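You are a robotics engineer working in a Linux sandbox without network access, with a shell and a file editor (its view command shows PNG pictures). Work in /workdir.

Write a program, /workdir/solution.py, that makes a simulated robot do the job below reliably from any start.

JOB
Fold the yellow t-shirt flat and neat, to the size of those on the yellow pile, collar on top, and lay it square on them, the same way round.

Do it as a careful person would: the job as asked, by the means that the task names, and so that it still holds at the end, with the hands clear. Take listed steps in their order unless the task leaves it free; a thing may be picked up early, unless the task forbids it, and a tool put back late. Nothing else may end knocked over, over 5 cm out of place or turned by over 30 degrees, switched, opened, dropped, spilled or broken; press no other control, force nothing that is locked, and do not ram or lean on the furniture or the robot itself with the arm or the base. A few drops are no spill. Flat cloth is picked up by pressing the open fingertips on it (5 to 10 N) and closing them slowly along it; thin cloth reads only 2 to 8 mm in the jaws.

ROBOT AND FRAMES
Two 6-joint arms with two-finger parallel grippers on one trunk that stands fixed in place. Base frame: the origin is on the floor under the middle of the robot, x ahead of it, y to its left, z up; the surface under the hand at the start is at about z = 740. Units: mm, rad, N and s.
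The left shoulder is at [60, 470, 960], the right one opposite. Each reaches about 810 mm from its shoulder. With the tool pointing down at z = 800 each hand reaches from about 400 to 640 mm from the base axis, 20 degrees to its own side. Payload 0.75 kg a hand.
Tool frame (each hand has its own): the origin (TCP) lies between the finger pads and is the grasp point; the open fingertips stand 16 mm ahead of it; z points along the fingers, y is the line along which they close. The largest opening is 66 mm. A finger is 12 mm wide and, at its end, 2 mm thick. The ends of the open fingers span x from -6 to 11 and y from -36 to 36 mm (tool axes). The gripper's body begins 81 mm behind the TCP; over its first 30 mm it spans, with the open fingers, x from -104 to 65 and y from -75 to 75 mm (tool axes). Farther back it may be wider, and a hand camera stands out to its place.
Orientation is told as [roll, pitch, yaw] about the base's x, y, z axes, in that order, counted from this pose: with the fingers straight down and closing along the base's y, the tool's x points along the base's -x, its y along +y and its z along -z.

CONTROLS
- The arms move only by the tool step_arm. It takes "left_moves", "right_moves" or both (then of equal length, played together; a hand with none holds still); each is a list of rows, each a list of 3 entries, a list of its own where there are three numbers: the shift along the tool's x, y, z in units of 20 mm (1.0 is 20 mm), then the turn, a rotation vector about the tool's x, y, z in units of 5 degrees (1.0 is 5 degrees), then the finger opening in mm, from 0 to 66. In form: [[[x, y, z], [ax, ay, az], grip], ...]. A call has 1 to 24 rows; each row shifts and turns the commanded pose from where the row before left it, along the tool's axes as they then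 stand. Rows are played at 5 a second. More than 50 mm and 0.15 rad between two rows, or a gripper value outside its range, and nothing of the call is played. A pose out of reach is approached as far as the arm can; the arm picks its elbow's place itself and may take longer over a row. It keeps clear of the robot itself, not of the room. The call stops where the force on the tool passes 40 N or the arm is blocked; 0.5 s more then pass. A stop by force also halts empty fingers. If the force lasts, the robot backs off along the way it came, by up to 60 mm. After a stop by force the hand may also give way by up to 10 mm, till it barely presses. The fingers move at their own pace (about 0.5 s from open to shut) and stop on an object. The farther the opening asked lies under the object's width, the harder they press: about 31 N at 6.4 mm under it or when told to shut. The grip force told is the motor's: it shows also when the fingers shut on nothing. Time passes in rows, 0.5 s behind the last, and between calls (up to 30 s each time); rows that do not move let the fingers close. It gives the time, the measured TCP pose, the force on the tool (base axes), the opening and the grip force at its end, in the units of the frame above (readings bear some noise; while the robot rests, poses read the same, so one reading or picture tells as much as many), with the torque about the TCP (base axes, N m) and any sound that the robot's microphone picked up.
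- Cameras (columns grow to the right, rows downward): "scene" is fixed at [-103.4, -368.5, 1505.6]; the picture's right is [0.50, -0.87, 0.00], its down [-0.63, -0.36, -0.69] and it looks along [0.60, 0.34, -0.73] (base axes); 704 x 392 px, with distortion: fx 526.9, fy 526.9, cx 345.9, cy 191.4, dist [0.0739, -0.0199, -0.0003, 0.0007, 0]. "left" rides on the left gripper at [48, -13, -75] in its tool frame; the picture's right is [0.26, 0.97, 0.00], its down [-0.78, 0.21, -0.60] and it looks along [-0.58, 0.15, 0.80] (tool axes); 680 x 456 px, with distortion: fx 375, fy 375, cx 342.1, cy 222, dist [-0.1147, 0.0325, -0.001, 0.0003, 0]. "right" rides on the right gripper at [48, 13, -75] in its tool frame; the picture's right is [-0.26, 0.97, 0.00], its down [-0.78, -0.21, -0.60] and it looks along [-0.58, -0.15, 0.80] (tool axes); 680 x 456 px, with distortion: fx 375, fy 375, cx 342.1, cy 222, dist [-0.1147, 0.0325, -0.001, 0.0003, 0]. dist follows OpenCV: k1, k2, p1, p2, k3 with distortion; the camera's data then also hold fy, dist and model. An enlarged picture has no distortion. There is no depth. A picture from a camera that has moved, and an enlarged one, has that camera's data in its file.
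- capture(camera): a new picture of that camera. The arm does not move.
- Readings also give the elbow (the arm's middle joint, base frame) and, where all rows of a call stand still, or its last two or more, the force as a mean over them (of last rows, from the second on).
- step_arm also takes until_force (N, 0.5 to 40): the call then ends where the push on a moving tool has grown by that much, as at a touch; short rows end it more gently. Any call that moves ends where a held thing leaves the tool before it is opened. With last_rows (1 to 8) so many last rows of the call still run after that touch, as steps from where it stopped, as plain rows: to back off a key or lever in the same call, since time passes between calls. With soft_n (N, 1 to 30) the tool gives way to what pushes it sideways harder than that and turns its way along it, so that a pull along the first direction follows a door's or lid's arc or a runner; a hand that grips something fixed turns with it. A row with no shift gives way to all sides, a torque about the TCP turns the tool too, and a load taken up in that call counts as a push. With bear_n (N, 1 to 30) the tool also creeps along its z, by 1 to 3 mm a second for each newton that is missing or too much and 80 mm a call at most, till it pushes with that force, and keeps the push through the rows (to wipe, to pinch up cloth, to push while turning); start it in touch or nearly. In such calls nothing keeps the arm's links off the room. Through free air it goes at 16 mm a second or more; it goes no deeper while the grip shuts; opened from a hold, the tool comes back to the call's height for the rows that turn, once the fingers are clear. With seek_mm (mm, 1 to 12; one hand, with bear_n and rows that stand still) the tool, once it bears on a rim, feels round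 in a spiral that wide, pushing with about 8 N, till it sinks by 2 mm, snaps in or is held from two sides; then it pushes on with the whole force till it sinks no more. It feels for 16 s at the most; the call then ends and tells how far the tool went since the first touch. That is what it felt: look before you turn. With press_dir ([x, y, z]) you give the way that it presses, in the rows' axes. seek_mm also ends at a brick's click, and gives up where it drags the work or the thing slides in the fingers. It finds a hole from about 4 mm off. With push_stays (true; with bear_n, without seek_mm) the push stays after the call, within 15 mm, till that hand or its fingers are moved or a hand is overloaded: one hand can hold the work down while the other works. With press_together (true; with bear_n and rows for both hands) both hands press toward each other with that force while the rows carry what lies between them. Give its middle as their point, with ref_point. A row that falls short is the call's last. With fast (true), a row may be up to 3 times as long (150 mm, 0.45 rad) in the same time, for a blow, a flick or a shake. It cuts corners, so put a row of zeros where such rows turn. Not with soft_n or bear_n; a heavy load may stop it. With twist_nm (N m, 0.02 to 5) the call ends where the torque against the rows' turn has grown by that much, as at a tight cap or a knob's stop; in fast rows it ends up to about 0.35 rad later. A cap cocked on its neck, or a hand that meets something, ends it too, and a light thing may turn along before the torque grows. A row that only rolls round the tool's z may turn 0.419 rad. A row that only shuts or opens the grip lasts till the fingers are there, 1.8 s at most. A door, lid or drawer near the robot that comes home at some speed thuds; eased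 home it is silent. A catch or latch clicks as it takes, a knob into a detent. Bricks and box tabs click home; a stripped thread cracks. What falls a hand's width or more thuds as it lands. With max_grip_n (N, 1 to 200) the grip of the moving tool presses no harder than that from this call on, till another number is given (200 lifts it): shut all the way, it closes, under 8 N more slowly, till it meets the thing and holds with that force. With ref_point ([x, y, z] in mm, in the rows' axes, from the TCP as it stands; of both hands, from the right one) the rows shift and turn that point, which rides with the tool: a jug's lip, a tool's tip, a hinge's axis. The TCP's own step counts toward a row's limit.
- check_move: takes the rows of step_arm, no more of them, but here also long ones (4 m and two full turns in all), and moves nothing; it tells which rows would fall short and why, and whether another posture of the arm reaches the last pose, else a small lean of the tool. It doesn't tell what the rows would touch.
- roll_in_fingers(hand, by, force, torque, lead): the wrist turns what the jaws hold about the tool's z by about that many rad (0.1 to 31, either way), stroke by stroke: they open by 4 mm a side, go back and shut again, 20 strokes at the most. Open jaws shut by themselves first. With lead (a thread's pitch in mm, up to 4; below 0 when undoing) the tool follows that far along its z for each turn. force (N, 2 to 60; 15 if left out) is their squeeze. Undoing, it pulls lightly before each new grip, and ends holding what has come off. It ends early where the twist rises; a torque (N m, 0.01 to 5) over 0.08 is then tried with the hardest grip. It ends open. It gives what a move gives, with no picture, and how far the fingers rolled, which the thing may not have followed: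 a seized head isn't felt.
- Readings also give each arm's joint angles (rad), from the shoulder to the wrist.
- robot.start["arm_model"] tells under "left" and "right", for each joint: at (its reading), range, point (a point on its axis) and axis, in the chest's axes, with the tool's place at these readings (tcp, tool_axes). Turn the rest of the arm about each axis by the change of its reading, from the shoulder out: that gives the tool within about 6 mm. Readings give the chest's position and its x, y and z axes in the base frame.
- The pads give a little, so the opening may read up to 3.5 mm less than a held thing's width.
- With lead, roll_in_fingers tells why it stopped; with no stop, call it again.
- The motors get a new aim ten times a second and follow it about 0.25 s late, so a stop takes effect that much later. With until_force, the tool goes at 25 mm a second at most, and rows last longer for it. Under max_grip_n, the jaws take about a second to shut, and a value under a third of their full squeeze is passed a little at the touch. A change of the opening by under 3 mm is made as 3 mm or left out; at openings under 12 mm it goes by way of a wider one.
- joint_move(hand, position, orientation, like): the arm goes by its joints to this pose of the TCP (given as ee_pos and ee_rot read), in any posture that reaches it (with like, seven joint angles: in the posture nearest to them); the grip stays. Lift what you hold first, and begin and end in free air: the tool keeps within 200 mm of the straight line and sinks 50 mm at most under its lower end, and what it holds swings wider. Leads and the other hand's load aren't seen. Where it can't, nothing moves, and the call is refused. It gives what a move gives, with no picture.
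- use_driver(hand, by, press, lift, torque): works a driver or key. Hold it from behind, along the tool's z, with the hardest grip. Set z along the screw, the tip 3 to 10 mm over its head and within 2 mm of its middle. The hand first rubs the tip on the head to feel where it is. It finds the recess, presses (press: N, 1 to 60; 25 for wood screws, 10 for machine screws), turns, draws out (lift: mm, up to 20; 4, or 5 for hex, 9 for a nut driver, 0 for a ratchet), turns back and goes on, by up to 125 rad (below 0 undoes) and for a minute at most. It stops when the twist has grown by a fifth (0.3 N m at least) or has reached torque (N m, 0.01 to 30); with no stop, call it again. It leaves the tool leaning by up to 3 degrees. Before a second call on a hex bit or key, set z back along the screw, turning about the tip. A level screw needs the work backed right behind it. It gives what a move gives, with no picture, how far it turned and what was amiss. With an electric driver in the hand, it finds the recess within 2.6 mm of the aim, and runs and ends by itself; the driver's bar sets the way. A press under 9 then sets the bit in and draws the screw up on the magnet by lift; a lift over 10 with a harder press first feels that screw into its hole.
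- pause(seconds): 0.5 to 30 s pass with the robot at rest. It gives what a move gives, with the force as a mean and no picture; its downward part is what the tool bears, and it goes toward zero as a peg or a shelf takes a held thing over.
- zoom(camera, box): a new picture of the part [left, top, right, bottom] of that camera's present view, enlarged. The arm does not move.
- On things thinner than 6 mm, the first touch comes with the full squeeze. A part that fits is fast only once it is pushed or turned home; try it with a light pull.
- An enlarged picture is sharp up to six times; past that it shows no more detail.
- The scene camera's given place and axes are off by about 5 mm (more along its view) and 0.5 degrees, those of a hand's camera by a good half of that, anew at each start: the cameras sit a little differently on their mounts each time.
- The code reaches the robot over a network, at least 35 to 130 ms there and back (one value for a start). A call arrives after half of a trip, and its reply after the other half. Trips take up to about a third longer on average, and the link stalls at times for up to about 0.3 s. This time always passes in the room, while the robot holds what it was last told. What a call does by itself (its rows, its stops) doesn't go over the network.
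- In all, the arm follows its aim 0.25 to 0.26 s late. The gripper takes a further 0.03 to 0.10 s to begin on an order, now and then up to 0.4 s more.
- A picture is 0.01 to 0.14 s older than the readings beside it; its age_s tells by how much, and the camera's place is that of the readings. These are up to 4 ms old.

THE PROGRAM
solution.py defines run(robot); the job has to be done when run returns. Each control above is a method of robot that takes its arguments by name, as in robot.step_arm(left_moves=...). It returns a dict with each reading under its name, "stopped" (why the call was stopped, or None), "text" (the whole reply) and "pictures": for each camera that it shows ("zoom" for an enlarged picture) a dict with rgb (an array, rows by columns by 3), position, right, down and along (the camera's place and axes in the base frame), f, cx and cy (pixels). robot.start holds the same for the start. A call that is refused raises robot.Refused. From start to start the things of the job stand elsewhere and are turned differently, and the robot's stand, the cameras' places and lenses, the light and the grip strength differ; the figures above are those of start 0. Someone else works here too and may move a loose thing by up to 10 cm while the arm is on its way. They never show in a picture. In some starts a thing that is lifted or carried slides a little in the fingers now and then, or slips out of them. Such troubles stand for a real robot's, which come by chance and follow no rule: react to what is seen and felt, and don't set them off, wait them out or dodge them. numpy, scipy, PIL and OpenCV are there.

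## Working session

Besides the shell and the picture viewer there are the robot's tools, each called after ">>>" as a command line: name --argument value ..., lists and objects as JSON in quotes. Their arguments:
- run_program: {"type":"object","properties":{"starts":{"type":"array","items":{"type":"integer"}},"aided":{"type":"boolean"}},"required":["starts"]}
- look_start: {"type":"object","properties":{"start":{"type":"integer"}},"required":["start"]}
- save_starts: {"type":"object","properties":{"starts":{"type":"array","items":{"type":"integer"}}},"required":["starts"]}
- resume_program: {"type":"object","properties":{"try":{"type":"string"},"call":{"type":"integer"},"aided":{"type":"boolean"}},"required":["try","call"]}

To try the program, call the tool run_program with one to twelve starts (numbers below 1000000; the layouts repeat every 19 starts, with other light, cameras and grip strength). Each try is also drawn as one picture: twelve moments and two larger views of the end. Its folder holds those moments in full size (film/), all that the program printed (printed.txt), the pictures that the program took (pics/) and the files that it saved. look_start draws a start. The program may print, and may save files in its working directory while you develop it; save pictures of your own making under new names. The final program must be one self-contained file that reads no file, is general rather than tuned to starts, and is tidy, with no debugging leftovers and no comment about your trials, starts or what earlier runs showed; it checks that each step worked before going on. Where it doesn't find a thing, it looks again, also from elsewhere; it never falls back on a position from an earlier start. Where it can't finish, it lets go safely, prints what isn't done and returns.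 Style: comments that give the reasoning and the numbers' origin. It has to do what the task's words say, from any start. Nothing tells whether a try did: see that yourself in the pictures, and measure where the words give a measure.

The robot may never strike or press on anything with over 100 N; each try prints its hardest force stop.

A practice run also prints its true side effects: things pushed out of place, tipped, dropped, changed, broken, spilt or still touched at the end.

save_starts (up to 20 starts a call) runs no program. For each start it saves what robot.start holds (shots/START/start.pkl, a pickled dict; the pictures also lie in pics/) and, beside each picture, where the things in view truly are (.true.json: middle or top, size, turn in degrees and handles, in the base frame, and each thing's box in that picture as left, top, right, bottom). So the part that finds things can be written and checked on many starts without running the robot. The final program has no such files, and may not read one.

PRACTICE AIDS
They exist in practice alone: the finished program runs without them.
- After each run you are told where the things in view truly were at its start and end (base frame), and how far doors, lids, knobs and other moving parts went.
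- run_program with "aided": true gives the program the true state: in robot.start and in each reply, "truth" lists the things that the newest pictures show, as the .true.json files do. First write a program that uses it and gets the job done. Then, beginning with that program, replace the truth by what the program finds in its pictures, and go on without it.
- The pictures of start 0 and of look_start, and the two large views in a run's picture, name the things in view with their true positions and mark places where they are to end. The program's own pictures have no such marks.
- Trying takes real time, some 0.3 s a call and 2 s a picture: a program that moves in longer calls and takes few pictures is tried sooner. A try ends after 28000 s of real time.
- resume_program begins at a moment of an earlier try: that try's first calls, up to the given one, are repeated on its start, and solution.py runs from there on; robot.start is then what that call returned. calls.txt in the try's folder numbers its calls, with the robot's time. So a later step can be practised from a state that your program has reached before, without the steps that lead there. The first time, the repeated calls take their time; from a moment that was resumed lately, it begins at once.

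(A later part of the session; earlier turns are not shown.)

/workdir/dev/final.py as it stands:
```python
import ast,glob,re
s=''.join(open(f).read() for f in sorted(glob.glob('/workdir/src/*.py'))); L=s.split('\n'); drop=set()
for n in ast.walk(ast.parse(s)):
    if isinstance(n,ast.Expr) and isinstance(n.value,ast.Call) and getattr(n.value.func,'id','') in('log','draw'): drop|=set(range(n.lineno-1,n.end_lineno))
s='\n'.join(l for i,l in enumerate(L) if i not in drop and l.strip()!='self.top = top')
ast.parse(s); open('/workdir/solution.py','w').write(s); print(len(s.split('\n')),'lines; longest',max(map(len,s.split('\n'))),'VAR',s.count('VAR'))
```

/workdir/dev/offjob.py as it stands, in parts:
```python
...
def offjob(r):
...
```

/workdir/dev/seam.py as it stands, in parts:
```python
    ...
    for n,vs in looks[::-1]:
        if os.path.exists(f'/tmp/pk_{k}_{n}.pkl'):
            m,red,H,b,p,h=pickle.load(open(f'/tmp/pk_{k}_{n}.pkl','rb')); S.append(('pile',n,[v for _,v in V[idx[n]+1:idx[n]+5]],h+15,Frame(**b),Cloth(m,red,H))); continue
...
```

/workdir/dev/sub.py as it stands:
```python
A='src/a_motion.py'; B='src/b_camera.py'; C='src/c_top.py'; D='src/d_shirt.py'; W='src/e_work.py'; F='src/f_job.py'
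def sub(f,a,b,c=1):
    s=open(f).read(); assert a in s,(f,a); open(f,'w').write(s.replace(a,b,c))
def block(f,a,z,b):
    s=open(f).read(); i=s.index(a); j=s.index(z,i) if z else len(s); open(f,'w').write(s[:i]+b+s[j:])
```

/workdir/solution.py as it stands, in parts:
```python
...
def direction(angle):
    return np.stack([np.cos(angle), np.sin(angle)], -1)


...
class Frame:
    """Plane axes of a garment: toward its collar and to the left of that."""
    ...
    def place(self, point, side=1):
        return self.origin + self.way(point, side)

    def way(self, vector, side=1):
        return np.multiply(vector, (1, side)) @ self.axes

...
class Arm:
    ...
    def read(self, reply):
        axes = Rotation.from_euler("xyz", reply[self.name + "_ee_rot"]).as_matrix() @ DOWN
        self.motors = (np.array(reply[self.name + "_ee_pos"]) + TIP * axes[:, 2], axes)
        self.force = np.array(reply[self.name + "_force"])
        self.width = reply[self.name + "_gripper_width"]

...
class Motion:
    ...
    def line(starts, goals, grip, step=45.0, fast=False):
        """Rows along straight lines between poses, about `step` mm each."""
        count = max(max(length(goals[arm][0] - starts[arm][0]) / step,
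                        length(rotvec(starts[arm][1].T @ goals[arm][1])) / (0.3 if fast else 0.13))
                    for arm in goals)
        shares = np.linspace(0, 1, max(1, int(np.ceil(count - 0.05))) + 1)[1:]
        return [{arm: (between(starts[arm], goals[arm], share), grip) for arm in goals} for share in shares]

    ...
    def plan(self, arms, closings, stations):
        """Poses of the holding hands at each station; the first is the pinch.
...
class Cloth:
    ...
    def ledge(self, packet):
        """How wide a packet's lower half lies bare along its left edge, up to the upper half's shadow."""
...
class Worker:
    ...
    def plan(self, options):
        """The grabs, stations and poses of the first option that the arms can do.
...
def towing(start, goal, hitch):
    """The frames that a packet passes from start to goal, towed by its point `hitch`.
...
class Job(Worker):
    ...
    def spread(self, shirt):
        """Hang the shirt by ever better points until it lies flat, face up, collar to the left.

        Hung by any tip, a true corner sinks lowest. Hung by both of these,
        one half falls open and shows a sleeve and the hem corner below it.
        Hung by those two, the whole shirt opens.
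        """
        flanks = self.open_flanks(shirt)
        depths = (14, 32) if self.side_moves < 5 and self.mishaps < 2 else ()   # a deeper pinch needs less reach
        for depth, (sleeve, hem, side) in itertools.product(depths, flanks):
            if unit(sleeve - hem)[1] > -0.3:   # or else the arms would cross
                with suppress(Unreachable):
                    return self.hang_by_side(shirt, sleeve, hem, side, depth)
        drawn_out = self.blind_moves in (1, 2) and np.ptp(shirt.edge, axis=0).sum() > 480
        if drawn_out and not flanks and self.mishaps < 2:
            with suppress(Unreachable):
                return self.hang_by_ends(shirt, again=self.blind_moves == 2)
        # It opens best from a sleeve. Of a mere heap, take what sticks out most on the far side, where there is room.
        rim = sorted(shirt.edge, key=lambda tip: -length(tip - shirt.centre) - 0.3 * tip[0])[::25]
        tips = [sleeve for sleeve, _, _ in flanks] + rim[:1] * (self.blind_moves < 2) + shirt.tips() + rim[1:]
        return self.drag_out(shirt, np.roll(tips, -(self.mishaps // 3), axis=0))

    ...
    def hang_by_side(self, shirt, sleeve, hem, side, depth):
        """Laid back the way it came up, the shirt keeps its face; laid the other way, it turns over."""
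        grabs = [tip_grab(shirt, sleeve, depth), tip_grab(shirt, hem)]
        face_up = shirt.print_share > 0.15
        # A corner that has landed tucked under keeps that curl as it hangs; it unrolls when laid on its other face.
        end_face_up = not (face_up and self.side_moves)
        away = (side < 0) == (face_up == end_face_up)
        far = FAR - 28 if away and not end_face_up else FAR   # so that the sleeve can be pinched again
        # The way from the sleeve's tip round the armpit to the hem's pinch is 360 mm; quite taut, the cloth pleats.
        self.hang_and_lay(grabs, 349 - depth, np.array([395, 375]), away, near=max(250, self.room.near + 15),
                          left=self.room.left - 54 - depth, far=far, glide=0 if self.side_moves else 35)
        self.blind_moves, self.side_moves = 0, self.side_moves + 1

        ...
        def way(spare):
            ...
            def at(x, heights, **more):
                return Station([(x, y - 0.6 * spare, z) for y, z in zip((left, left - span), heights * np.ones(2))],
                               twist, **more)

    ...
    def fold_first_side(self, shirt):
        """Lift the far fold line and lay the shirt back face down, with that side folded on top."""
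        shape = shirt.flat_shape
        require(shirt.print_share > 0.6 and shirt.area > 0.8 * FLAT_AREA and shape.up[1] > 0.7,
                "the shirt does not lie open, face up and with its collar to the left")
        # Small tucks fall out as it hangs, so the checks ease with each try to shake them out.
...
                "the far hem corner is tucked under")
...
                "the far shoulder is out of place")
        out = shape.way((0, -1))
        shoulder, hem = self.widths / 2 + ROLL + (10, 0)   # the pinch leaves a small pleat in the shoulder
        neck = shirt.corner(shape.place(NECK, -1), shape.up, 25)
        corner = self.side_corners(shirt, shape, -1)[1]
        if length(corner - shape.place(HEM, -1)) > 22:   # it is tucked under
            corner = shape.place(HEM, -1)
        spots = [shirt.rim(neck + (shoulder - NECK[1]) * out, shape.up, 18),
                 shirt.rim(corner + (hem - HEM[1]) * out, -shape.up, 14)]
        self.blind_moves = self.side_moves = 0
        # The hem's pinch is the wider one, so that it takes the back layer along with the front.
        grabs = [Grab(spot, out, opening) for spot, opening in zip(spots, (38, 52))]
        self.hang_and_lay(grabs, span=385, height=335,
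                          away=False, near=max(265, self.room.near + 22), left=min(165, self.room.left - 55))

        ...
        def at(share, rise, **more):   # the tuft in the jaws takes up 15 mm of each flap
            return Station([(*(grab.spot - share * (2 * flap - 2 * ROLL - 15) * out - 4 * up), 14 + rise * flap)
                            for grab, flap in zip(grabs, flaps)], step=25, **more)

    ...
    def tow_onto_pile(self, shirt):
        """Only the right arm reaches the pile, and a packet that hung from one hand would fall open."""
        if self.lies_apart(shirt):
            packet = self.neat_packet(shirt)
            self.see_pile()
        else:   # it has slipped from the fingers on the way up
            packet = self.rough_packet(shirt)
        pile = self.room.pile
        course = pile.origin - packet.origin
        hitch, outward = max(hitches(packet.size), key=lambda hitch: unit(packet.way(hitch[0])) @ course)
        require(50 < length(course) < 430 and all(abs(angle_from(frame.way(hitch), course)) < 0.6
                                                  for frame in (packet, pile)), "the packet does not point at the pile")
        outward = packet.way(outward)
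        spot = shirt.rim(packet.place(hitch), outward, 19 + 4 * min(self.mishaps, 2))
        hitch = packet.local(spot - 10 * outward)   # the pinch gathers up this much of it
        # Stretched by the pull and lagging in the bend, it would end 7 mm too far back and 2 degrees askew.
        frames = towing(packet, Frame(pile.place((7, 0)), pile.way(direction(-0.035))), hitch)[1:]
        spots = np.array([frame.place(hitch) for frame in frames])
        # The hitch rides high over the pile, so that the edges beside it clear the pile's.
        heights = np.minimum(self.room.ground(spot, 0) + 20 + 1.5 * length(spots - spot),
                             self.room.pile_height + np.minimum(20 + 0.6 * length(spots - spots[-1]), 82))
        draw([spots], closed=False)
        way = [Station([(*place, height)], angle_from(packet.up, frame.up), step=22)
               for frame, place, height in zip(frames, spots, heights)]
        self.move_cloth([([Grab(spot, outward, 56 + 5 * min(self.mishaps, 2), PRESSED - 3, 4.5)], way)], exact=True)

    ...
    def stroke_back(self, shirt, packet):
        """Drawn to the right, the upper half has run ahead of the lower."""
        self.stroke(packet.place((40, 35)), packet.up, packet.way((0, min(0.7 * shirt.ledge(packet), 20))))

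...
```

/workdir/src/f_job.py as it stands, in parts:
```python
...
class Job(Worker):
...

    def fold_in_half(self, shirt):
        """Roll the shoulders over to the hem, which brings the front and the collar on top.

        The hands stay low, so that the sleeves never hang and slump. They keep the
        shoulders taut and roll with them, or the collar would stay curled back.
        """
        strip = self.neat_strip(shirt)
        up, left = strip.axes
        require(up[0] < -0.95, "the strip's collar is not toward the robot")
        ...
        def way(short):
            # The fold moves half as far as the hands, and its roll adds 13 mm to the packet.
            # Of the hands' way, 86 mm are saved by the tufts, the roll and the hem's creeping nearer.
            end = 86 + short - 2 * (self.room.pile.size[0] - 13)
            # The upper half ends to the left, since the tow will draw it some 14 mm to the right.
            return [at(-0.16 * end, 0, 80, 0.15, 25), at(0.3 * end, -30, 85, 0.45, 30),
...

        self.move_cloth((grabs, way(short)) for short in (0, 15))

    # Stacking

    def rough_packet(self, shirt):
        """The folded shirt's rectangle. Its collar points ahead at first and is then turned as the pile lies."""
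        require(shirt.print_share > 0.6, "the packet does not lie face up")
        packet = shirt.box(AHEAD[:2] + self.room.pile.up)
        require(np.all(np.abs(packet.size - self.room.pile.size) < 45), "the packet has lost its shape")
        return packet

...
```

View /workdir/pics/a.jpg

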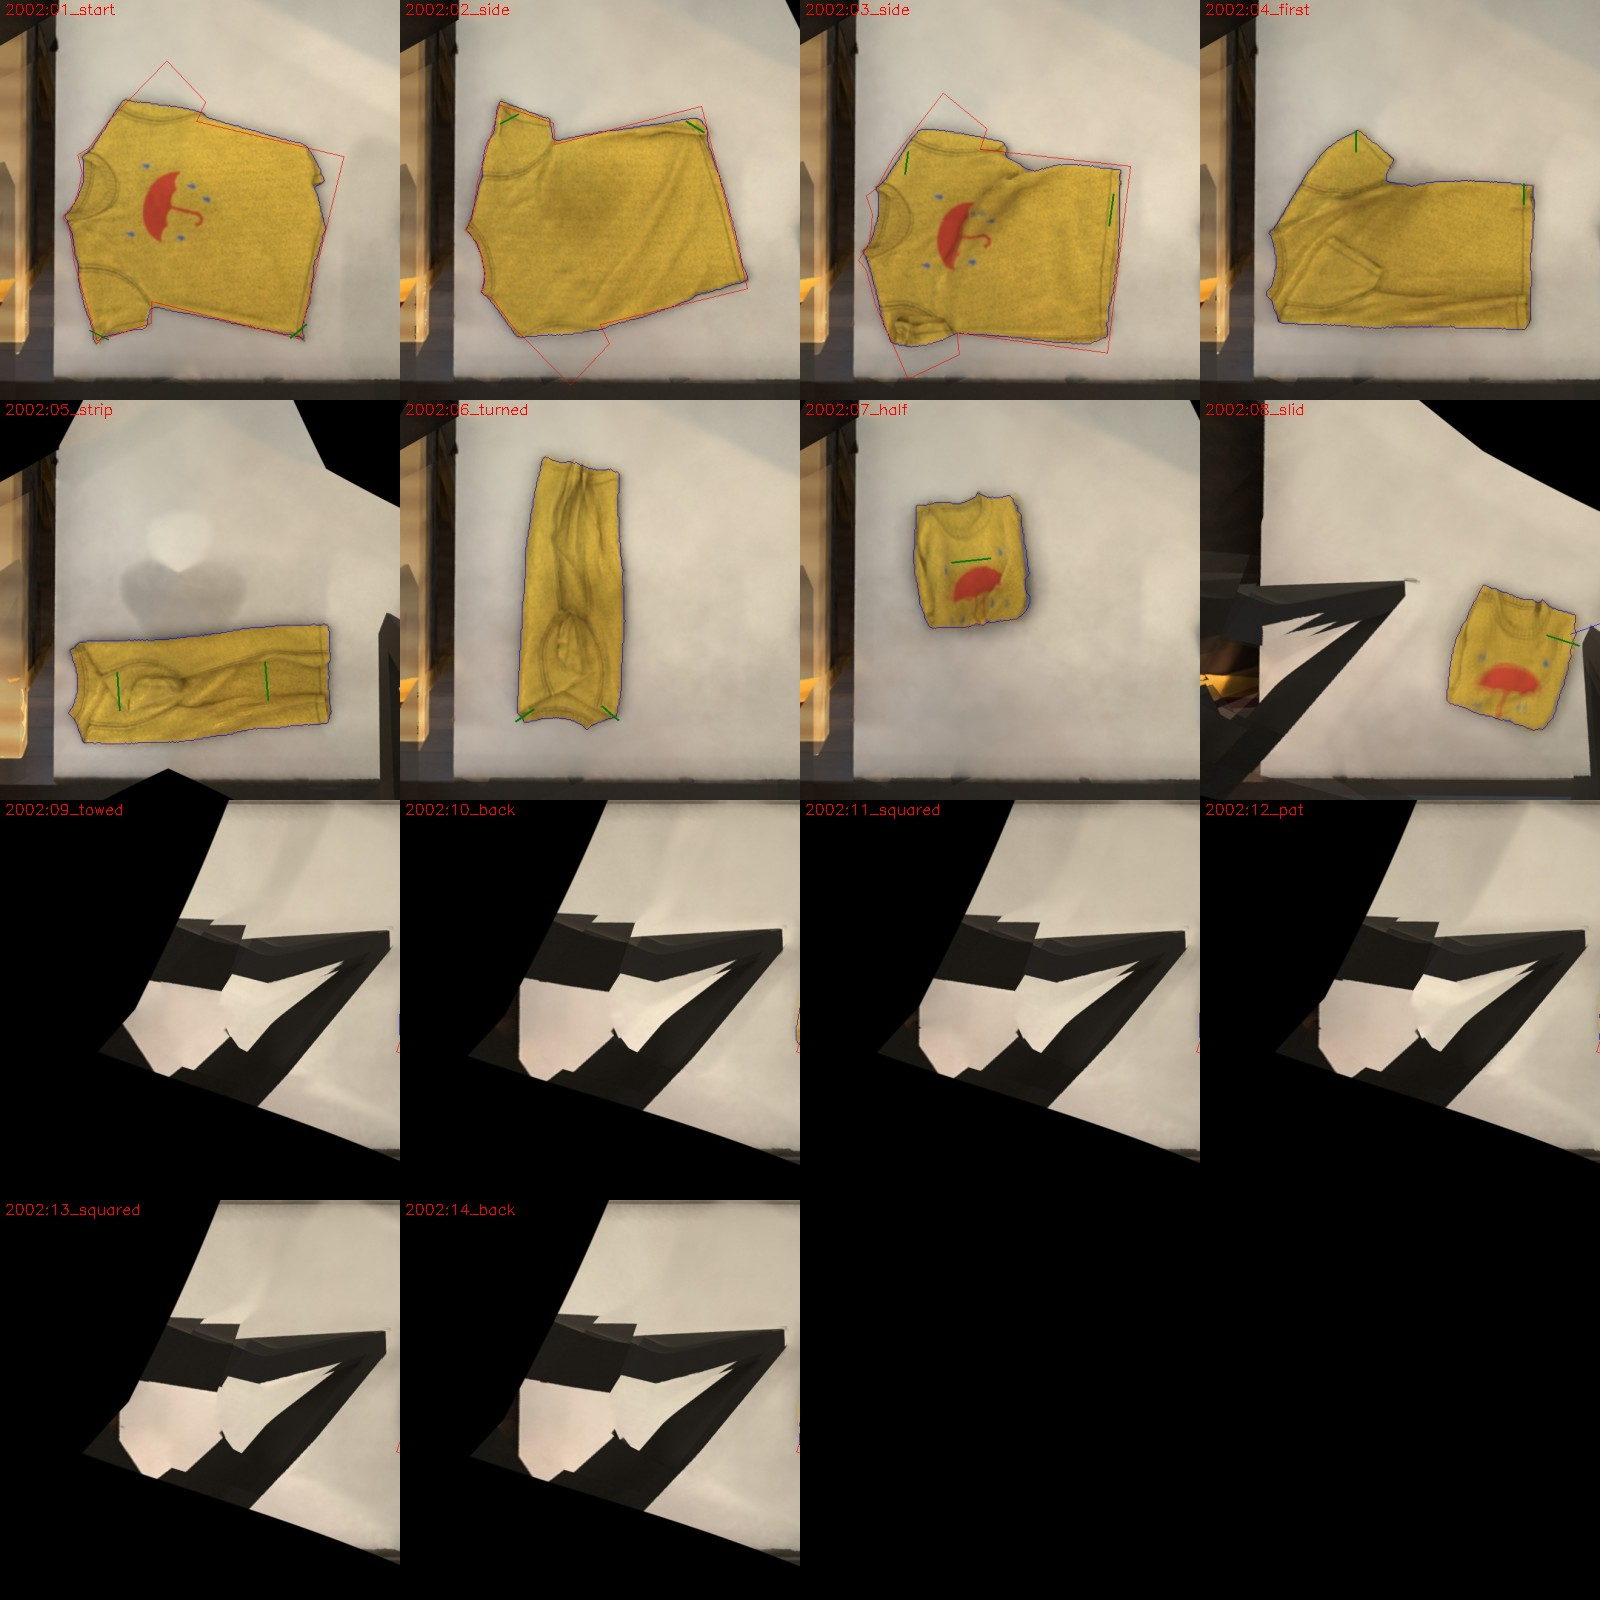

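```bash
cd /workdir && cat dev/pk.py | head -12 | cut -c1-200; python3 dev/pk.py 058_start2002 all 300 6; sed -n '/DID slide/,$p' runs/058_start2002/log.txt | grep -v -E "RECT|DID" | cut -c1-190 | head -40
```

```text
import sys,glob,re,os; sys.path.insert(0,'/workdir/dev')
from vis import *
# pk.py 'runglob,...' tag cell cols : crops with their height maps
ims=[]; cell=int(sys.argv[3]); n=int(sys.argv[4]); mm=int(sys.argv[5]) if len(sys.argv)>5 else 290
for r in sum([sorted(glob.glob('/workdir/runs/%s*'%a),key=lambda r:(len(r),r)) for a in sys.argv[1].split(',')],[]):
    t=open(r+'/log.txt').read(); ms=list(re.finditer(r'LOOK (\d+) (%s) area.*middle \[ *(\S+) +([-\d.]+)'%sys.argv[2].replace('last',r'\w+'),t))
    for m in ms[-1:] if sys.argv[2]=='last' else ms:
        k=int(m[1]); c=(319-float(m[4]),819-float(m[3]))
        for f in (glob.glob(f'{r}/top{k:02d}*')[0],f'{r}/rel{k:02d}.jpg'):
            ims.append(cv2.putText(cv2.resize(cv2.getRectSubPix(cv2.imread(f),(mm,mm),c),(cell,cell),interpolation=cv2.INTER_AREA),os.path.basename(r).replace('_start',':')+':%d'%k,(3,13),0,0.45,(0,0,
cv2.imwrite('/workdir/pics/a.jpg',tile(ims+[ims[0]*0]*(-len(ims)%n),n),[1,90])
  #131 rows 8 t 358.0 real 616 | l at [ 474  124 1135] err [-4  0  5] F [-8 10 -6] w 65.8 | r at [ 491 -172 1143] err [-1 -3  0] F [-7 -8 -7] w 65.9
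  #134 rows 4 t 359.6 real 619 | l at [ 411  161 1153] err [ 1 -1 -4] F [ 5 -7  4] w 65.8 | r at [ 411 -224 1152] err [ 1 -2 -5] F [7 7 5] w 65.9
  #138 rows 8 t 362.4 real 624 | l at [ 369  404 1160] err [-1  4  0] F [ 4 -2  5] w 65.8 | r at [ 447 -165 1079] err [ 1 -3  2] F [-6 -8 -4] w 65.9
  #140 rows 5 t 364.0 real 626 | l at [ 369  404 1160] err [-1  4  0] F [ 6 -1  5] w 65.8 | r at [ 447 -278 1074] err [ 1 -1 -4] F [6 4 3] w 65.9
  #142 rows 4 t 365.4 real 628 | l at [ 369  404 1160] err [-1  4  0] F [ 4 -1  4] w 65.8 | r at [ 347 -277 1082] err [1 1 0] F [4 5 3] w 65.9
  #144 rows 5 t 367.1 real 630 | l at [ 369  404 1160] err [-2  4  0] F [ 3 -2  4] w 65.8 | r at [ 345 -165 1082] err [-1 -4  1] F [-2 -7 -3] w 65.9
LOOK 8 slid area 0.27 print 0.91 H [15.8 24.2 29.9 36.2 40.8] call 145 middle [ 372.  -234.5]
  #146 rows 7 t 370.2 real 634 | l at [ 368  404 1160] err [-2  4  0] F [ 3 -1  2] w 65.8 | r at [ 527 -413 1069] err [-1 -2 -9] F [ 0  0 -2] w 65.9
  #148 rows 5 t 371.9 real 636 | l at [ 368  404 1160] err [-2  4  0] F [ 2 -1  2] w 65.8 | r at [ 521 -528 1066] err [ 1 -3 -7] F [8 0 3] w 65.9
  #150 rows 5 t 373.5 real 638 | l at [ 368  404 1160] err [-2  4  0] F [3 0 3] w 65.8 | r at [ 428 -528 1079] err [ 1 -2 -2] F [ 5 -1  2] w 65.9
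  #152 rows 6 t 375.4 real 641 | l at [ 368  404 1160] err [-2  4  0] F [ 3 -1  1] w 65.8 | r at [ 427 -411 1085] err [ 0 -1  3] F [ 0 -1  2] w 65.9
PILE [ 459.3 -501.4] -19.0 [225.3 190. ] 34.3 truth None
  plan cost 0.00 cpu 0.1 [('r', 'off', 0.0, 'z0', array([-0., -0.]), 'z1', array([ 0., -0.]))] to [[491, -581, 54]]
MOVE [('r', array([ 402.5, -319.5]), -107.0)]
  #154 rows 10 t 378.8 real 644 | l at [ 368  404 1160] err [-2  4  0] F [2 0 1] w 65.8 | r at [ 400 -321  828] err [-3 -1  2] F [-2 -1  1] w 56.0
  #155 rows 2 t 379.8 real 645 | l at [ 368  404 1160] err [-2  4  0] F [3 1 1] w 65.8 | r at [ 404 -319  778] err [1 0 7] F [1 1 2] w 56.0
  #157 rows 3 t 381.2 real 651 | l at [ 368  404 1160] err [-2  4  0] F [2 0 1] w 65.8 | r at [ 405 -318  747] err [4 1 8] F [-2  0  6] w 56.0
  #158 rows 1 t 381.9 real 654 | l at [ 368  404 1160] err [-2  4  0] F [ 2 -1  2] w 65.8 | r at [ 405 -318  746] err [4 2 9] F [-1  0 10] w 55.9
  #159 rows 8 t 384.1 real 669 | l at [ 368  404 1160] err [-2  4  0] F [ 2 -1  0] w 65.8 | r at [ 406 -314  746] err [5 5 7] F [0 2 9] w 7.8
  #160 rows 2 t 385.1 real 675 | l at [ 368  404 1160] err [-2  4  0] F [2 0 1] w 65.8 | r at [ 400 -319  756] err [-3  0 -5] F [ 3  1 -6] w 6.9
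  #161 rows 24 t 390.5 real 708 | l at [ 368  404 1160] err [-2  4  0] F [ 2 -2  1] w 65.8 | r at [ 487 -575  794] err [-4  6  0] F [-6  3  3] w 6.9
  #162 rows 1 t 391.2 real 713 | l at [ 368  404 1160] err [-2  4  0] F [2 0 0] w 65.8 | r at [ 493 -581  793] err [-1  6 -1] F [-8  3  1] w 6.9
  #163 rows 7 t 393.2 real 725 | l at [ 368  404 1160] err [-2  4  0] F [1 0 1] w 65.8 | r at [ 491 -584  896] err [ -4   3 -13] F [ 0  1 -4] w 30.0
  #164 rows 10 t 395.8 real 729 | l at [ 473  125 1134] err [-5  1  4] F [-6 10 -6] w 65.8 | r at [ 490 -170 1147] err [-3 -1  4] F [-9 -9 -7] w 65.9
  #167 rows 4 t 397.3 real 731 | l at [ 411  160 1155] err [ 1 -2 -2] F [ 5 -8  4] w 65.8 | r at [ 410 -221 1153] err [ 1  2 -4] F [6 6 5] w 65.9
  #171 rows 8 t 400.1 real 736 | l at [ 370  403 1161] err [0 3 1] F [ 5 -1  4] w 65.8 | r at [ 538 -418 1083] err [ 0 -2  3] F [1 0 2] w 65.9
  #173 rows 5 t 401.7 real 738 | l at [ 369  403 1161] err [-1  3  1] F [ 5 -1  5] w 65.8 | r at [ 540 -534 1069] err [ 3 -2 -8] F [6 0 0] w 65.9
  #175 rows 5 t 403.4 real 740 | l at [ 369  403 1161] err [-1  3  1] F [ 4 -1  5] w 65.8 | r at [ 437 -533 1077] err [ 0 -1 -4] F [5 1 2] w 65.9
  #177 rows 6 t 405.3 real 743 | l at [ 369  403 1161] err [-1  3  1] F [ 3 -2  3] w 65.8 | r at [ 435 -415 1087] err [-2  0  4] F [0 0 2] w 65.9
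LOOK 9 towed area 0.30 print 0.71 H [10.9 21.1 28.8 36.  47. ] call 178 middle [ 461.4 -497.6]
  pile truth None
  STACK off [3.4 6.3] -2.5 corners 21.8 ledge 23.0
  plan cost 0.00 cpu 0.0 [('r', 'off', 0.0, 'z0', array([ 0., -0.]), 'z1', array([-0., -0.]))] to [[520, -464, 48]]
MOVE [('r', array([ 514.6, -478.7]), -22.0)]
  #179 rows 13 t 409.9 real 748 | l at [ 369  403 1160] err [-1  3  0] F [3 0 3] w 65.8 | r at [ 512 -479  869] err [-2  0  1] F [-7 -1  0] w 49.8
  #180 rows 2 t 410.8 real 749 | l at [ 369  403 1160] err [-1  3  0] F [ 3 -1  3] w 65.8 | r at [ 516 -479  819] err [1 0 6] F [1 0 3] w 49.8
  #182 rows 3 t 412.2 real 755 | l at [ 369  403 1160] err [-1  3  0] F [4 0 2] w 65.8 | r at [ 515 -479  788] err [ 2 -1  6] F [ 1 -1  5] w 49.8
  #183 rows 1 t 413.0 real 759 | l at [ 369  403 1160] err [-1  3  0] F [ 2 -1  2] w 65.8 | r at [ 515 -479  787] err [ 2 -1  7] F [-1  0  6] w 49.8
  #184 rows 1 t 413.8 real 764 | l at [ 369  403 1160] err [-1  3  0] F [ 3 -1  2] w 65.8 | r at [ 515 -479  787] err [2 0 8] F [-2 -1  8] w 49.8
  #185 rows 1 t 414.5 real 770 | l at [ 369  403 1160] err [-1  3  0] F [ 2 -1  1] w 65.8 | r at [ 516 -479  786] err [ 3  0 10] F [-4 -1 11] w 49.8Traceback (most recent call last):
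  File "/workdir/dev/pk.py", line 11, in <module>
    cv2.imwrite('/workdir/pics/a.jpg',tile(ims+[ims[0]*0]*(-len(ims)%n),n),[1,90])
                                                ~~~^^^
IndexError: list index out of range
```

View /workdir/pics/a.jpg

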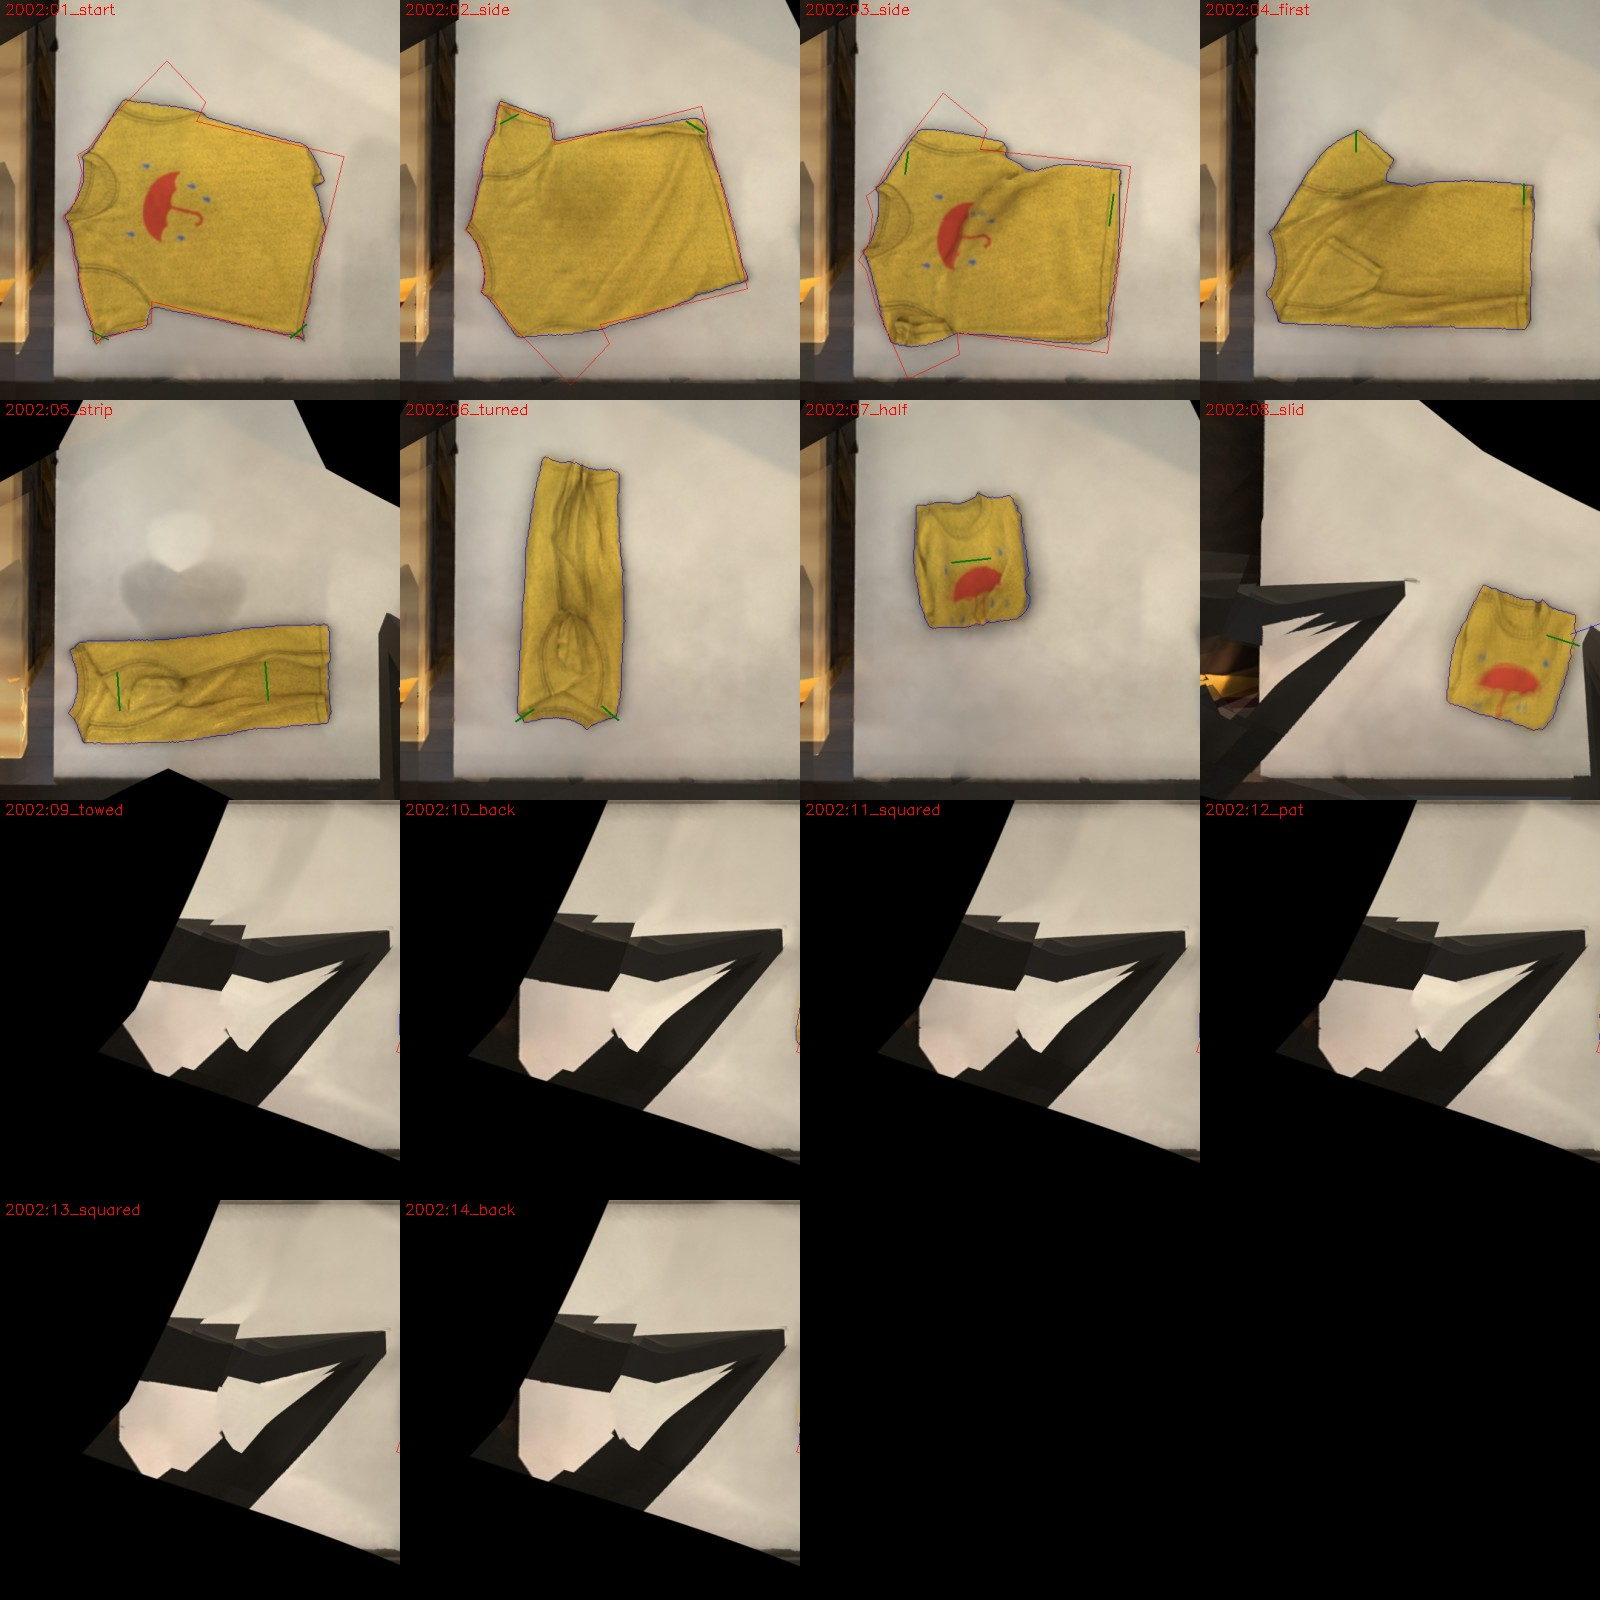

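```bash
cd /workdir && python3 dev/pk.py 058_start2002 'half|slid|towed|back|squared|pat' 260 6 && grep -E "^MOVE|plan cost" runs/058_start2002/log.txt | tail -12 | sed 's/.*to \[\[/to /' | cut -c1-60 | paste - -
```

```text
to 520, -464, 48]]	MOVE [('r', array([ 514.6, -478.7]), -22.0)]
to 416, -571, 48]]	MOVE [('r', array([ 427.1, -553.2]), -32.0)]
to 428, -410, 48]]	MOVE [('r', array([ 425.8, -416.6]), -19.0)]
to 420, -573, 48]]	MOVE [('r', array([ 430.5, -559.3]), -27.0)]
to 514, -465, 48]]	MOVE [('r', array([ 509. , -477.8]), -20.0)]
to 471, -581, 48]]	MOVE [('r', array([ 478.7, -567.2]), 13.0)]
```

View /workdir/pics/a.jpg

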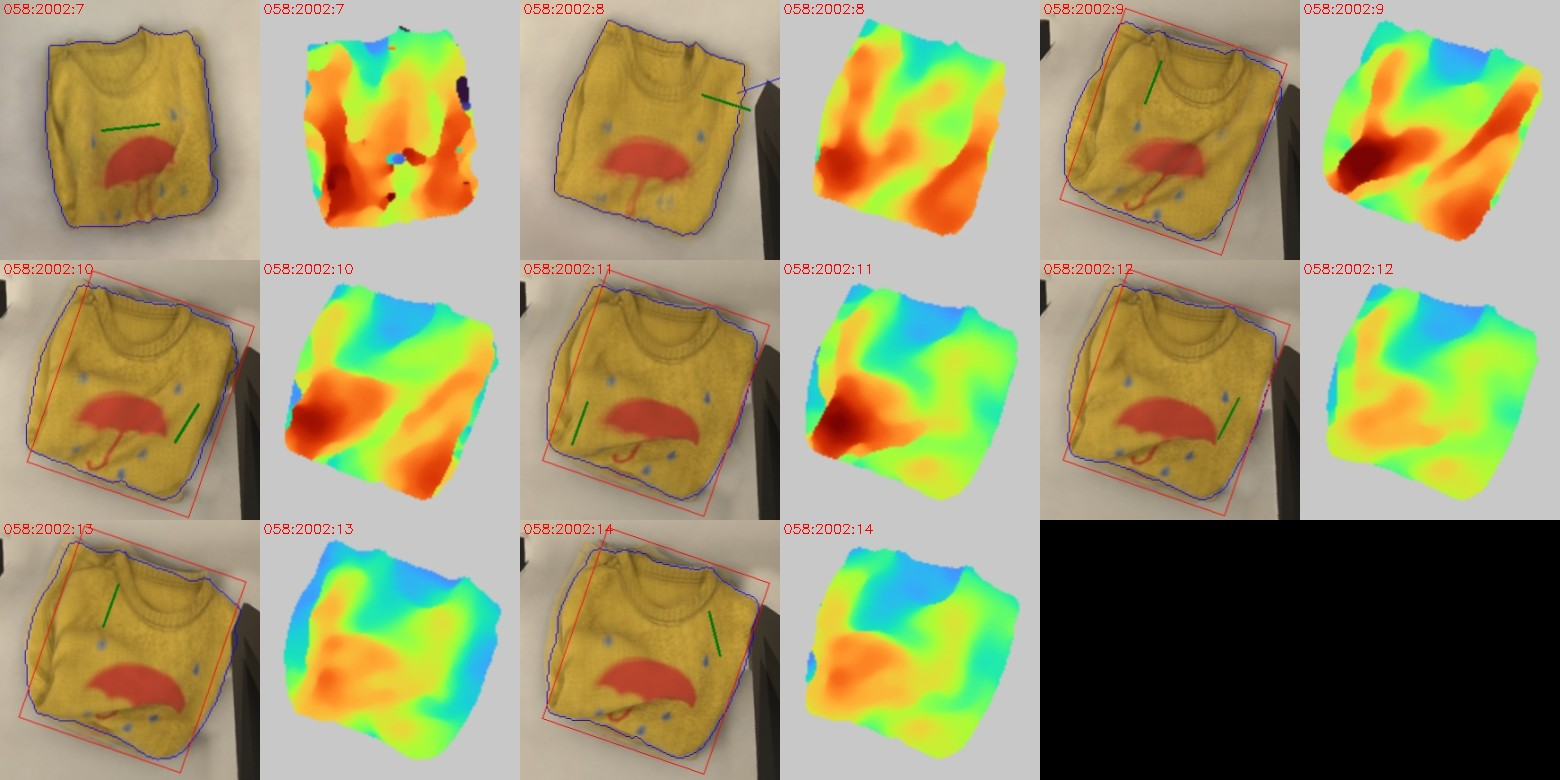

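```bash
cd /workdir && for r in runs/0{3,4,5}*; do f=$r/solution.py; [ -f $f ] && echo "$(basename $r | cut -c1-3) $(grep -h -A1 'return \[at(-0\.\|return \[at(.*end' $f | tr -d '\n' | tr -s ' ' | cut -c1-230)"; done | uniq | awk '{k=$0; sub(/^[0-9]+ /,"",k); if(k!=p && k!="") print; p=k}'; grep -h -i -B1 -A1 "aside\|swing.*right\|bow" runs/04[0-6]*/solution.py | grep "#\|\"\"\"" | sort | uniq -c | sort -rn | head -8; cat > /tmp/t.py <<'EOF'
exec(open('/workdir/dev/offjob.py').read())
import re as R,textwrap
s=open('/workdir/src/f_job.py').read(); body=textwrap.dedent(s[s.index('    def fold_in_half'):s.index('    # Stacking')])
for k in (2000,2003,2004,2010,2011):
    J,shirt,looks=offjob(f'055_start{k}')
    for n,vs in looks[::-1]:
        if os.path.exists(f'/tmp/pk_{k}_{n}.pkl'): continue
        S=shirt(n)
        if S.print_share<0.2: break
    out=[]
    def mc(options,**kw):
        for i,o in enumerate(options):
            try: g,st,p=J.plan([o]); out.append((i,[int(np.degrees(np.arccos(-p[j][a][1][2,2]))) for j in (-5,-1) for a in J.arms])); return
            except Unreachable: pass
        out.append(None)
    J.move_cloth=mc
    for a,b in ((-30,-55),(-20,-45),(-12,-30),(0,0)):
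        exec(body.replace('end, -30,',f'end, {a},').replace('end, -55,',f'end, {b},')); fold_in_half(J,S)
    print(k,out)
EOF
python3 /tmp/t.py
```

```text
033  return [at(25 + 0.4 * extra, 100 + 0.9 * extra, 0.4), at(0.5 * end, 80, 0.6), at(0.85 * end, 80, 0.9), at(end, 30, 1, lean=0.8 * up, care=0.5)]
037  return [at(VAR["ahead"], VAR["lift"], 0.35), at(0.5 * end, VAR["roll"], 0.7), at(0.85 * end, VAR["roll"], 0.95), at(end, 32, 1, care=0.5)]
042  return [at(VAR["ahead"], VAR["lift"], VAR["w"][0]), at(0.5 * end, VAR["roll"], VAR["w"][1]), at(0.85 * end, min(VAR["roll"], 110), VAR["w"][2]), at(end, 32, 1, care=0.5)]
043  return [at(share * end, *more) for share, *more in VAR["path"]]
050  return [at(-0.16 * end, 0, 80, 0.15, 25), at(0.3 * end, -30, 85, 0.45, 30), at(0.8 * end, -55, 70, 0.85, 30), at(0.97 * end, 24, 42, 1, 20), at(end, 8, 32, 1, 20)]
056  return [at(-0.16 * end, 0, 80, 0.15, 25), at(0.3 * end, -30, 85, 0.45, 30), at(0.8 * end, -55, 70, 0.85, 30), at(0.97 * end, 33, 42, 1, 20), at(end, 17, 32, 1, 20)]
      7     FOREARM_BALLS = np.array([0.17, 0.35, 0.55, 0.77, 1.0])   # from wrist to elbow
      7     # The joint ranges of arm_model in these angles, less a margin for sag.
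      7     # Elbow and wrist stay bent, so they never pass through a singularity.
      7         eye[:2] = np.clip(eye[:2], (300, -330), (560, 250))   # clear of the trunk and the walls
      7         """The pose to command; one that would lock the elbow straight is drawn in."""
2000 [(0, [50, 50, 44, 58]), (0, [50, 50, 44, 58]), (0, [42, 50, 44, 58]), (0, [42, 53, 44, 50])]
2003 [(0, [36, 44, 28, 53]), (0, [36, 44, 28, 53]), (0, [36, 44, 28, 53]), (0, [28, 50, 28, 53])]
2004 [(0, [44, 50, 41, 58]), (0, [42, 50, 41, 58]), (0, [42, 50, 41, 58]), (0, [36, 50, 44, 58])]
2010 [(0, [36, 50, 31, 58]), (0, [36, 50, 31, 58]), (0, [28, 50, 31, 58]), (0, [22, 50, 31, 58])]
2011 [(0, [50, 50, 44, 58]), (0, [50, 50, 44, 58]), (0, [42, 50, 44, 58]), (0, [42, 53, 44, 50])]
```

```bash
cd /workdir && for n in 043 044 045 046 047 048 049; do f=$(ls runs/${n}_*/solution.py | head -1); echo "== $n $(ls -d runs/${n}_* | wc -l)"; grep -h -E "path ?=|PATHS?|\(0\.[0-9]+, ?-?[0-9]+, ?[0-9]+, ?[0-9.]+, ?[0-9]+\)" $f | cut -c1-210 | head -14; done
```

```text
== 043 1
VAR = dict(x0=255, d=14, inset=11, diag=1.3, opening=36, wring=2.5, taut=5, cant=0.85, drag=100, path=[(-0.16, 0, 80, 0.15, 25), (0.5, 0, 75, 0.6, 25), (0.85, 0, 75, 0.9, 25), (1, 0, 32, 1, 25)], tuft=(15, 15),
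    VAR.update(lax=12,path=[(-0.16,0,80,0.15,25),(0.3,-30,85,0.45,30),(0.8,-55,70,0.85,30),(0.97,15,42,1,20),(1,0,32,1,20)])
== 044 1
VAR = dict(x0=255, d=14, inset=11, diag=1.3, opening=36, wring=2.5, taut=5, cant=0.85, drag=100, path=[(-0.16, 0, 80, 0.15, 25), (0.5, 0, 75, 0.6, 25), (0.85, 0, 75, 0.9, 25), (1, 0, 32, 1, 25)], tuft=(15, 15),
    VAR.update(lax=12,path=[(-0.16,0,80,0.3,25),(0.4,0,110,0.53,150),(0.95,0,55,0.76,150),(1,0,32,1,25)])
== 045 1
VAR = dict(x0=255, d=14, inset=11, diag=1.3, opening=36, wring=2.5, taut=5, cant=0.85, drag=100, path=[(-0.16, 0, 80, 0.15, 25), (0.5, 0, 75, 0.6, 25), (0.85, 0, 75, 0.9, 25), (1, 0, 32, 1, 25)], tuft=(15, 15),
    VAR.update(lax=12,taut=3,path=[(-0.16,0,80,0.15,25),(0.25,-40,85,0.45,30),(0.68,-80,62,0.8,30),(0.93,35,42,1,25),(1,0,32,1,20)])
== 046 1
VAR = dict(x0=255, d=14, inset=11, diag=1.3, opening=36, wring=2.5, taut=4, cant=0.85, drag=94, path=[(-0.16,0,80,0.15,25),(0.3,-30,85,0.45,30),(0.8,-55,70,0.85,30),(0.97,15,42,1,20),(1,0,32,1,20)], tuft=(15, 1
== 047 12
VAR = dict(first=(38, 52), x0=255, d=14, inset=11, diag=1.3, opening=36, wring=2.5, taut=4, cant=0.85, drag=94, path=[(-0.16,0,80,0.15,25),(0.3,-30,85,0.45,30),(0.8,-55,70,0.85,30),(0.97,15,42,1,20),(1,0,32,1,2
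== 048 12
VAR = dict(first=(38, 52), x0=255, d=14, inset=11, diag=1.3, opening=36, wring=2.5, taut=4, cant=0.85, narrow=8, drag=86, path=[(-0.16,0,80,0.15,25),(0.3,-25,85,0.45,30),(0.8,-45,70,0.85,30),(0.97,24,42,1,20),(
== 049 12
VAR = dict(span=333, fspan=385, ride=75, first=(38, 52), x0=255, d=14, inset=11, diag=1.3, opening=36, wring=2.5, taut=4, cant=0.85, narrow=8, drag=86, path=[(-0.16,0,80,0.15,25),(0.3,-25,85,0.45,30),(0.8,-45,7
```

```bash
cd /workdir && cat > /tmp/e.py <<'EOF'
exec(open('dev/sub.py').read())
sub(F,'at(0.97 * end, 33, 42, 1, 20), at(end, 17, 32, 1, 20)]','at(0.97 * end, 31, 42, 1, 20), at(end, 12, 32, 1, 20)]')
sub(F,'ROLL + (10, 0)','ROLL + (11, 0)')
sub(F,'FAR - 28 if','FAR - 50 if')
sub(F,'depths = (14, 32) if','depths = (14, 22, 32) if')
block(F,'''        # Stretched by the pull and lagging''','''        spots = np.array([frame.place(hitch)''','''        # Stretched by the pull and lagging in the bend, it would end 7 mm too far back and 2 degrees askew.
        # It is drawn 5 mm too far, since strokes back to the left also bring its two halves into line.
        frames = towing(packet, Frame(pile.place((7, -5)), pile.way(direction(-0.035))), hitch)[1:]
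''')
sub(F,'min(0.7 * shirt.ledge(packet), 20)','np.clip(0.7 * shirt.ledge(packet), 9, 18)')
EOF
python3 /tmp/e.py; python3 dev/final.py; python3 dev/unused.py; cp solution.py old/solution_059.py; diff old/solution_055.py solution.py | grep '^>' | cut -c3-
```

```text
1678 lines; longest 120 VAR 0
undefined set()
    def __init__(self, mask, red, heights, views=()):
        self.views = views
        """The outline's corners: places with cloth on less than 40 % of their surroundings.

        Its deepest notches are likely armpits, so those at a sleeve's distance from one come first.
        """
        tips = self.edge[(share < 0.4) & (share == ndimage.minimum_filter1d(share, 25, mode="wrap"))]
        notches = self.edge[share > share.max() - 0.05]
        return sorted(tips, key=lambda tip: abs(length(tip - notches).min() - 75))
        """How wide a packet's lower half lies bare along its left edge, up to the upper half's shadow."""
        left = packet.axes[1]
        level = np.median(self.heights) - 15   # the upper half's thickness
        rims = np.array([above(self.rim(packet.place((along, 0)), left), level) for along in range(-10, 71, 2)])
        view = min(self.views, key=lambda view: abs((view.position - rims[0])[:2] @ left - 20))
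        insets = np.arange(3, 50)
        light = np.log(view.sample(view.rgb, rims[:, None] - np.outer(insets, (*left, 0)))[..., :2].mean(2) + 1)
        shade = ndimage.black_tophat(ndimage.gaussian_filter(light, (2, 1)), (1, 15))[:, insets < 39]
        # That shadow takes a fifth of the light, the weave a twentieth. The outline lies 3 mm within the round edge.
        return np.median(insets[shade.argmax(1)]) + 3 if np.median(shade.max(1)) > 0.12 else 0.0
                    return Cloth(part, top.red, heights, top.views)
        depths = (14, 22, 32) if self.side_moves < 5 and self.mishaps < 2 else ()   # a deeper pinch needs less reach
        for depth, (sleeve, hem, side) in itertools.product(depths, flanks):
                    return self.hang_by_side(shirt, sleeve, hem, side, depth)
        # It opens best from a sleeve. Of a mere heap, take what sticks out most on the far side, where there is room.
        rim = sorted(shirt.edge, key=lambda tip: -length(tip - shirt.centre) - 0.3 * tip[0])[::25]
        tips = [sleeve for sleeve, _, _ in flanks] + rim[:1] * (self.blind_moves < 2) + shirt.tips() + rim[1:]
    def hang_by_side(self, shirt, sleeve, hem, side, depth):
        grabs = [tip_grab(shirt, sleeve, depth), tip_grab(shirt, hem)]
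        face_up = shirt.print_share > 0.15
        # A corner that has landed tucked under keeps that curl as it hangs; it unrolls when laid on its other face.
        end_face_up = not (face_up and self.side_moves)
        away = (side < 0) == (face_up == end_face_up)
        far = FAR - 50 if away and not end_face_up else FAR   # so that the sleeve can be pinched again
        # The way from the sleeve's tip round the armpit to the hem's pinch is 360 mm; quite taut, the cloth pleats.
        self.hang_and_lay(grabs, 349 - depth, np.array([395, 375]), away, near=max(250, self.room.near + 15),
                          left=self.room.left - 54 - depth, far=far, glide=0 if self.side_moves else 35)
    def hang_and_lay(self, grabs, span, height, away, near, left, far=FAR, glide=0):
            first, last = (near + 0.6 * spare, far - spare)[::sense]
        require(shirt.near_edge.query(shape.place(HEM, -1))[0] < 26 + self.side_moves,
        require(shirt.agreement(shape.place(dotted([(412, 0), NECK, (398, 100)]), -1), 20 + 2 * self.side_moves) > 0.65,
        shoulder, hem = self.widths / 2 + ROLL + (11, 0)   # the pinch leaves a small pleat in the shoulder
            # The upper half ends to the left, since the tow will draw it some 14 mm to the right.
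                    at(0.8 * end, -55, 70, 0.85, 30), at(0.97 * end, 31, 42, 1, 20), at(end, 12, 32, 1, 20)]
        # It is drawn 5 mm too far, since strokes back to the left also bring its two halves into line.
        frames = towing(packet, Frame(pile.place((7, -5)), pile.way(direction(-0.035))), hitch)[1:]
                self.stroke_back: shirt.ledge(packet) / 17}
        self.stroke(packet.place((40, 35)), packet.up, packet.way((0, np.clip(0.7 * shirt.ledge(packet), 9, 18))))
```

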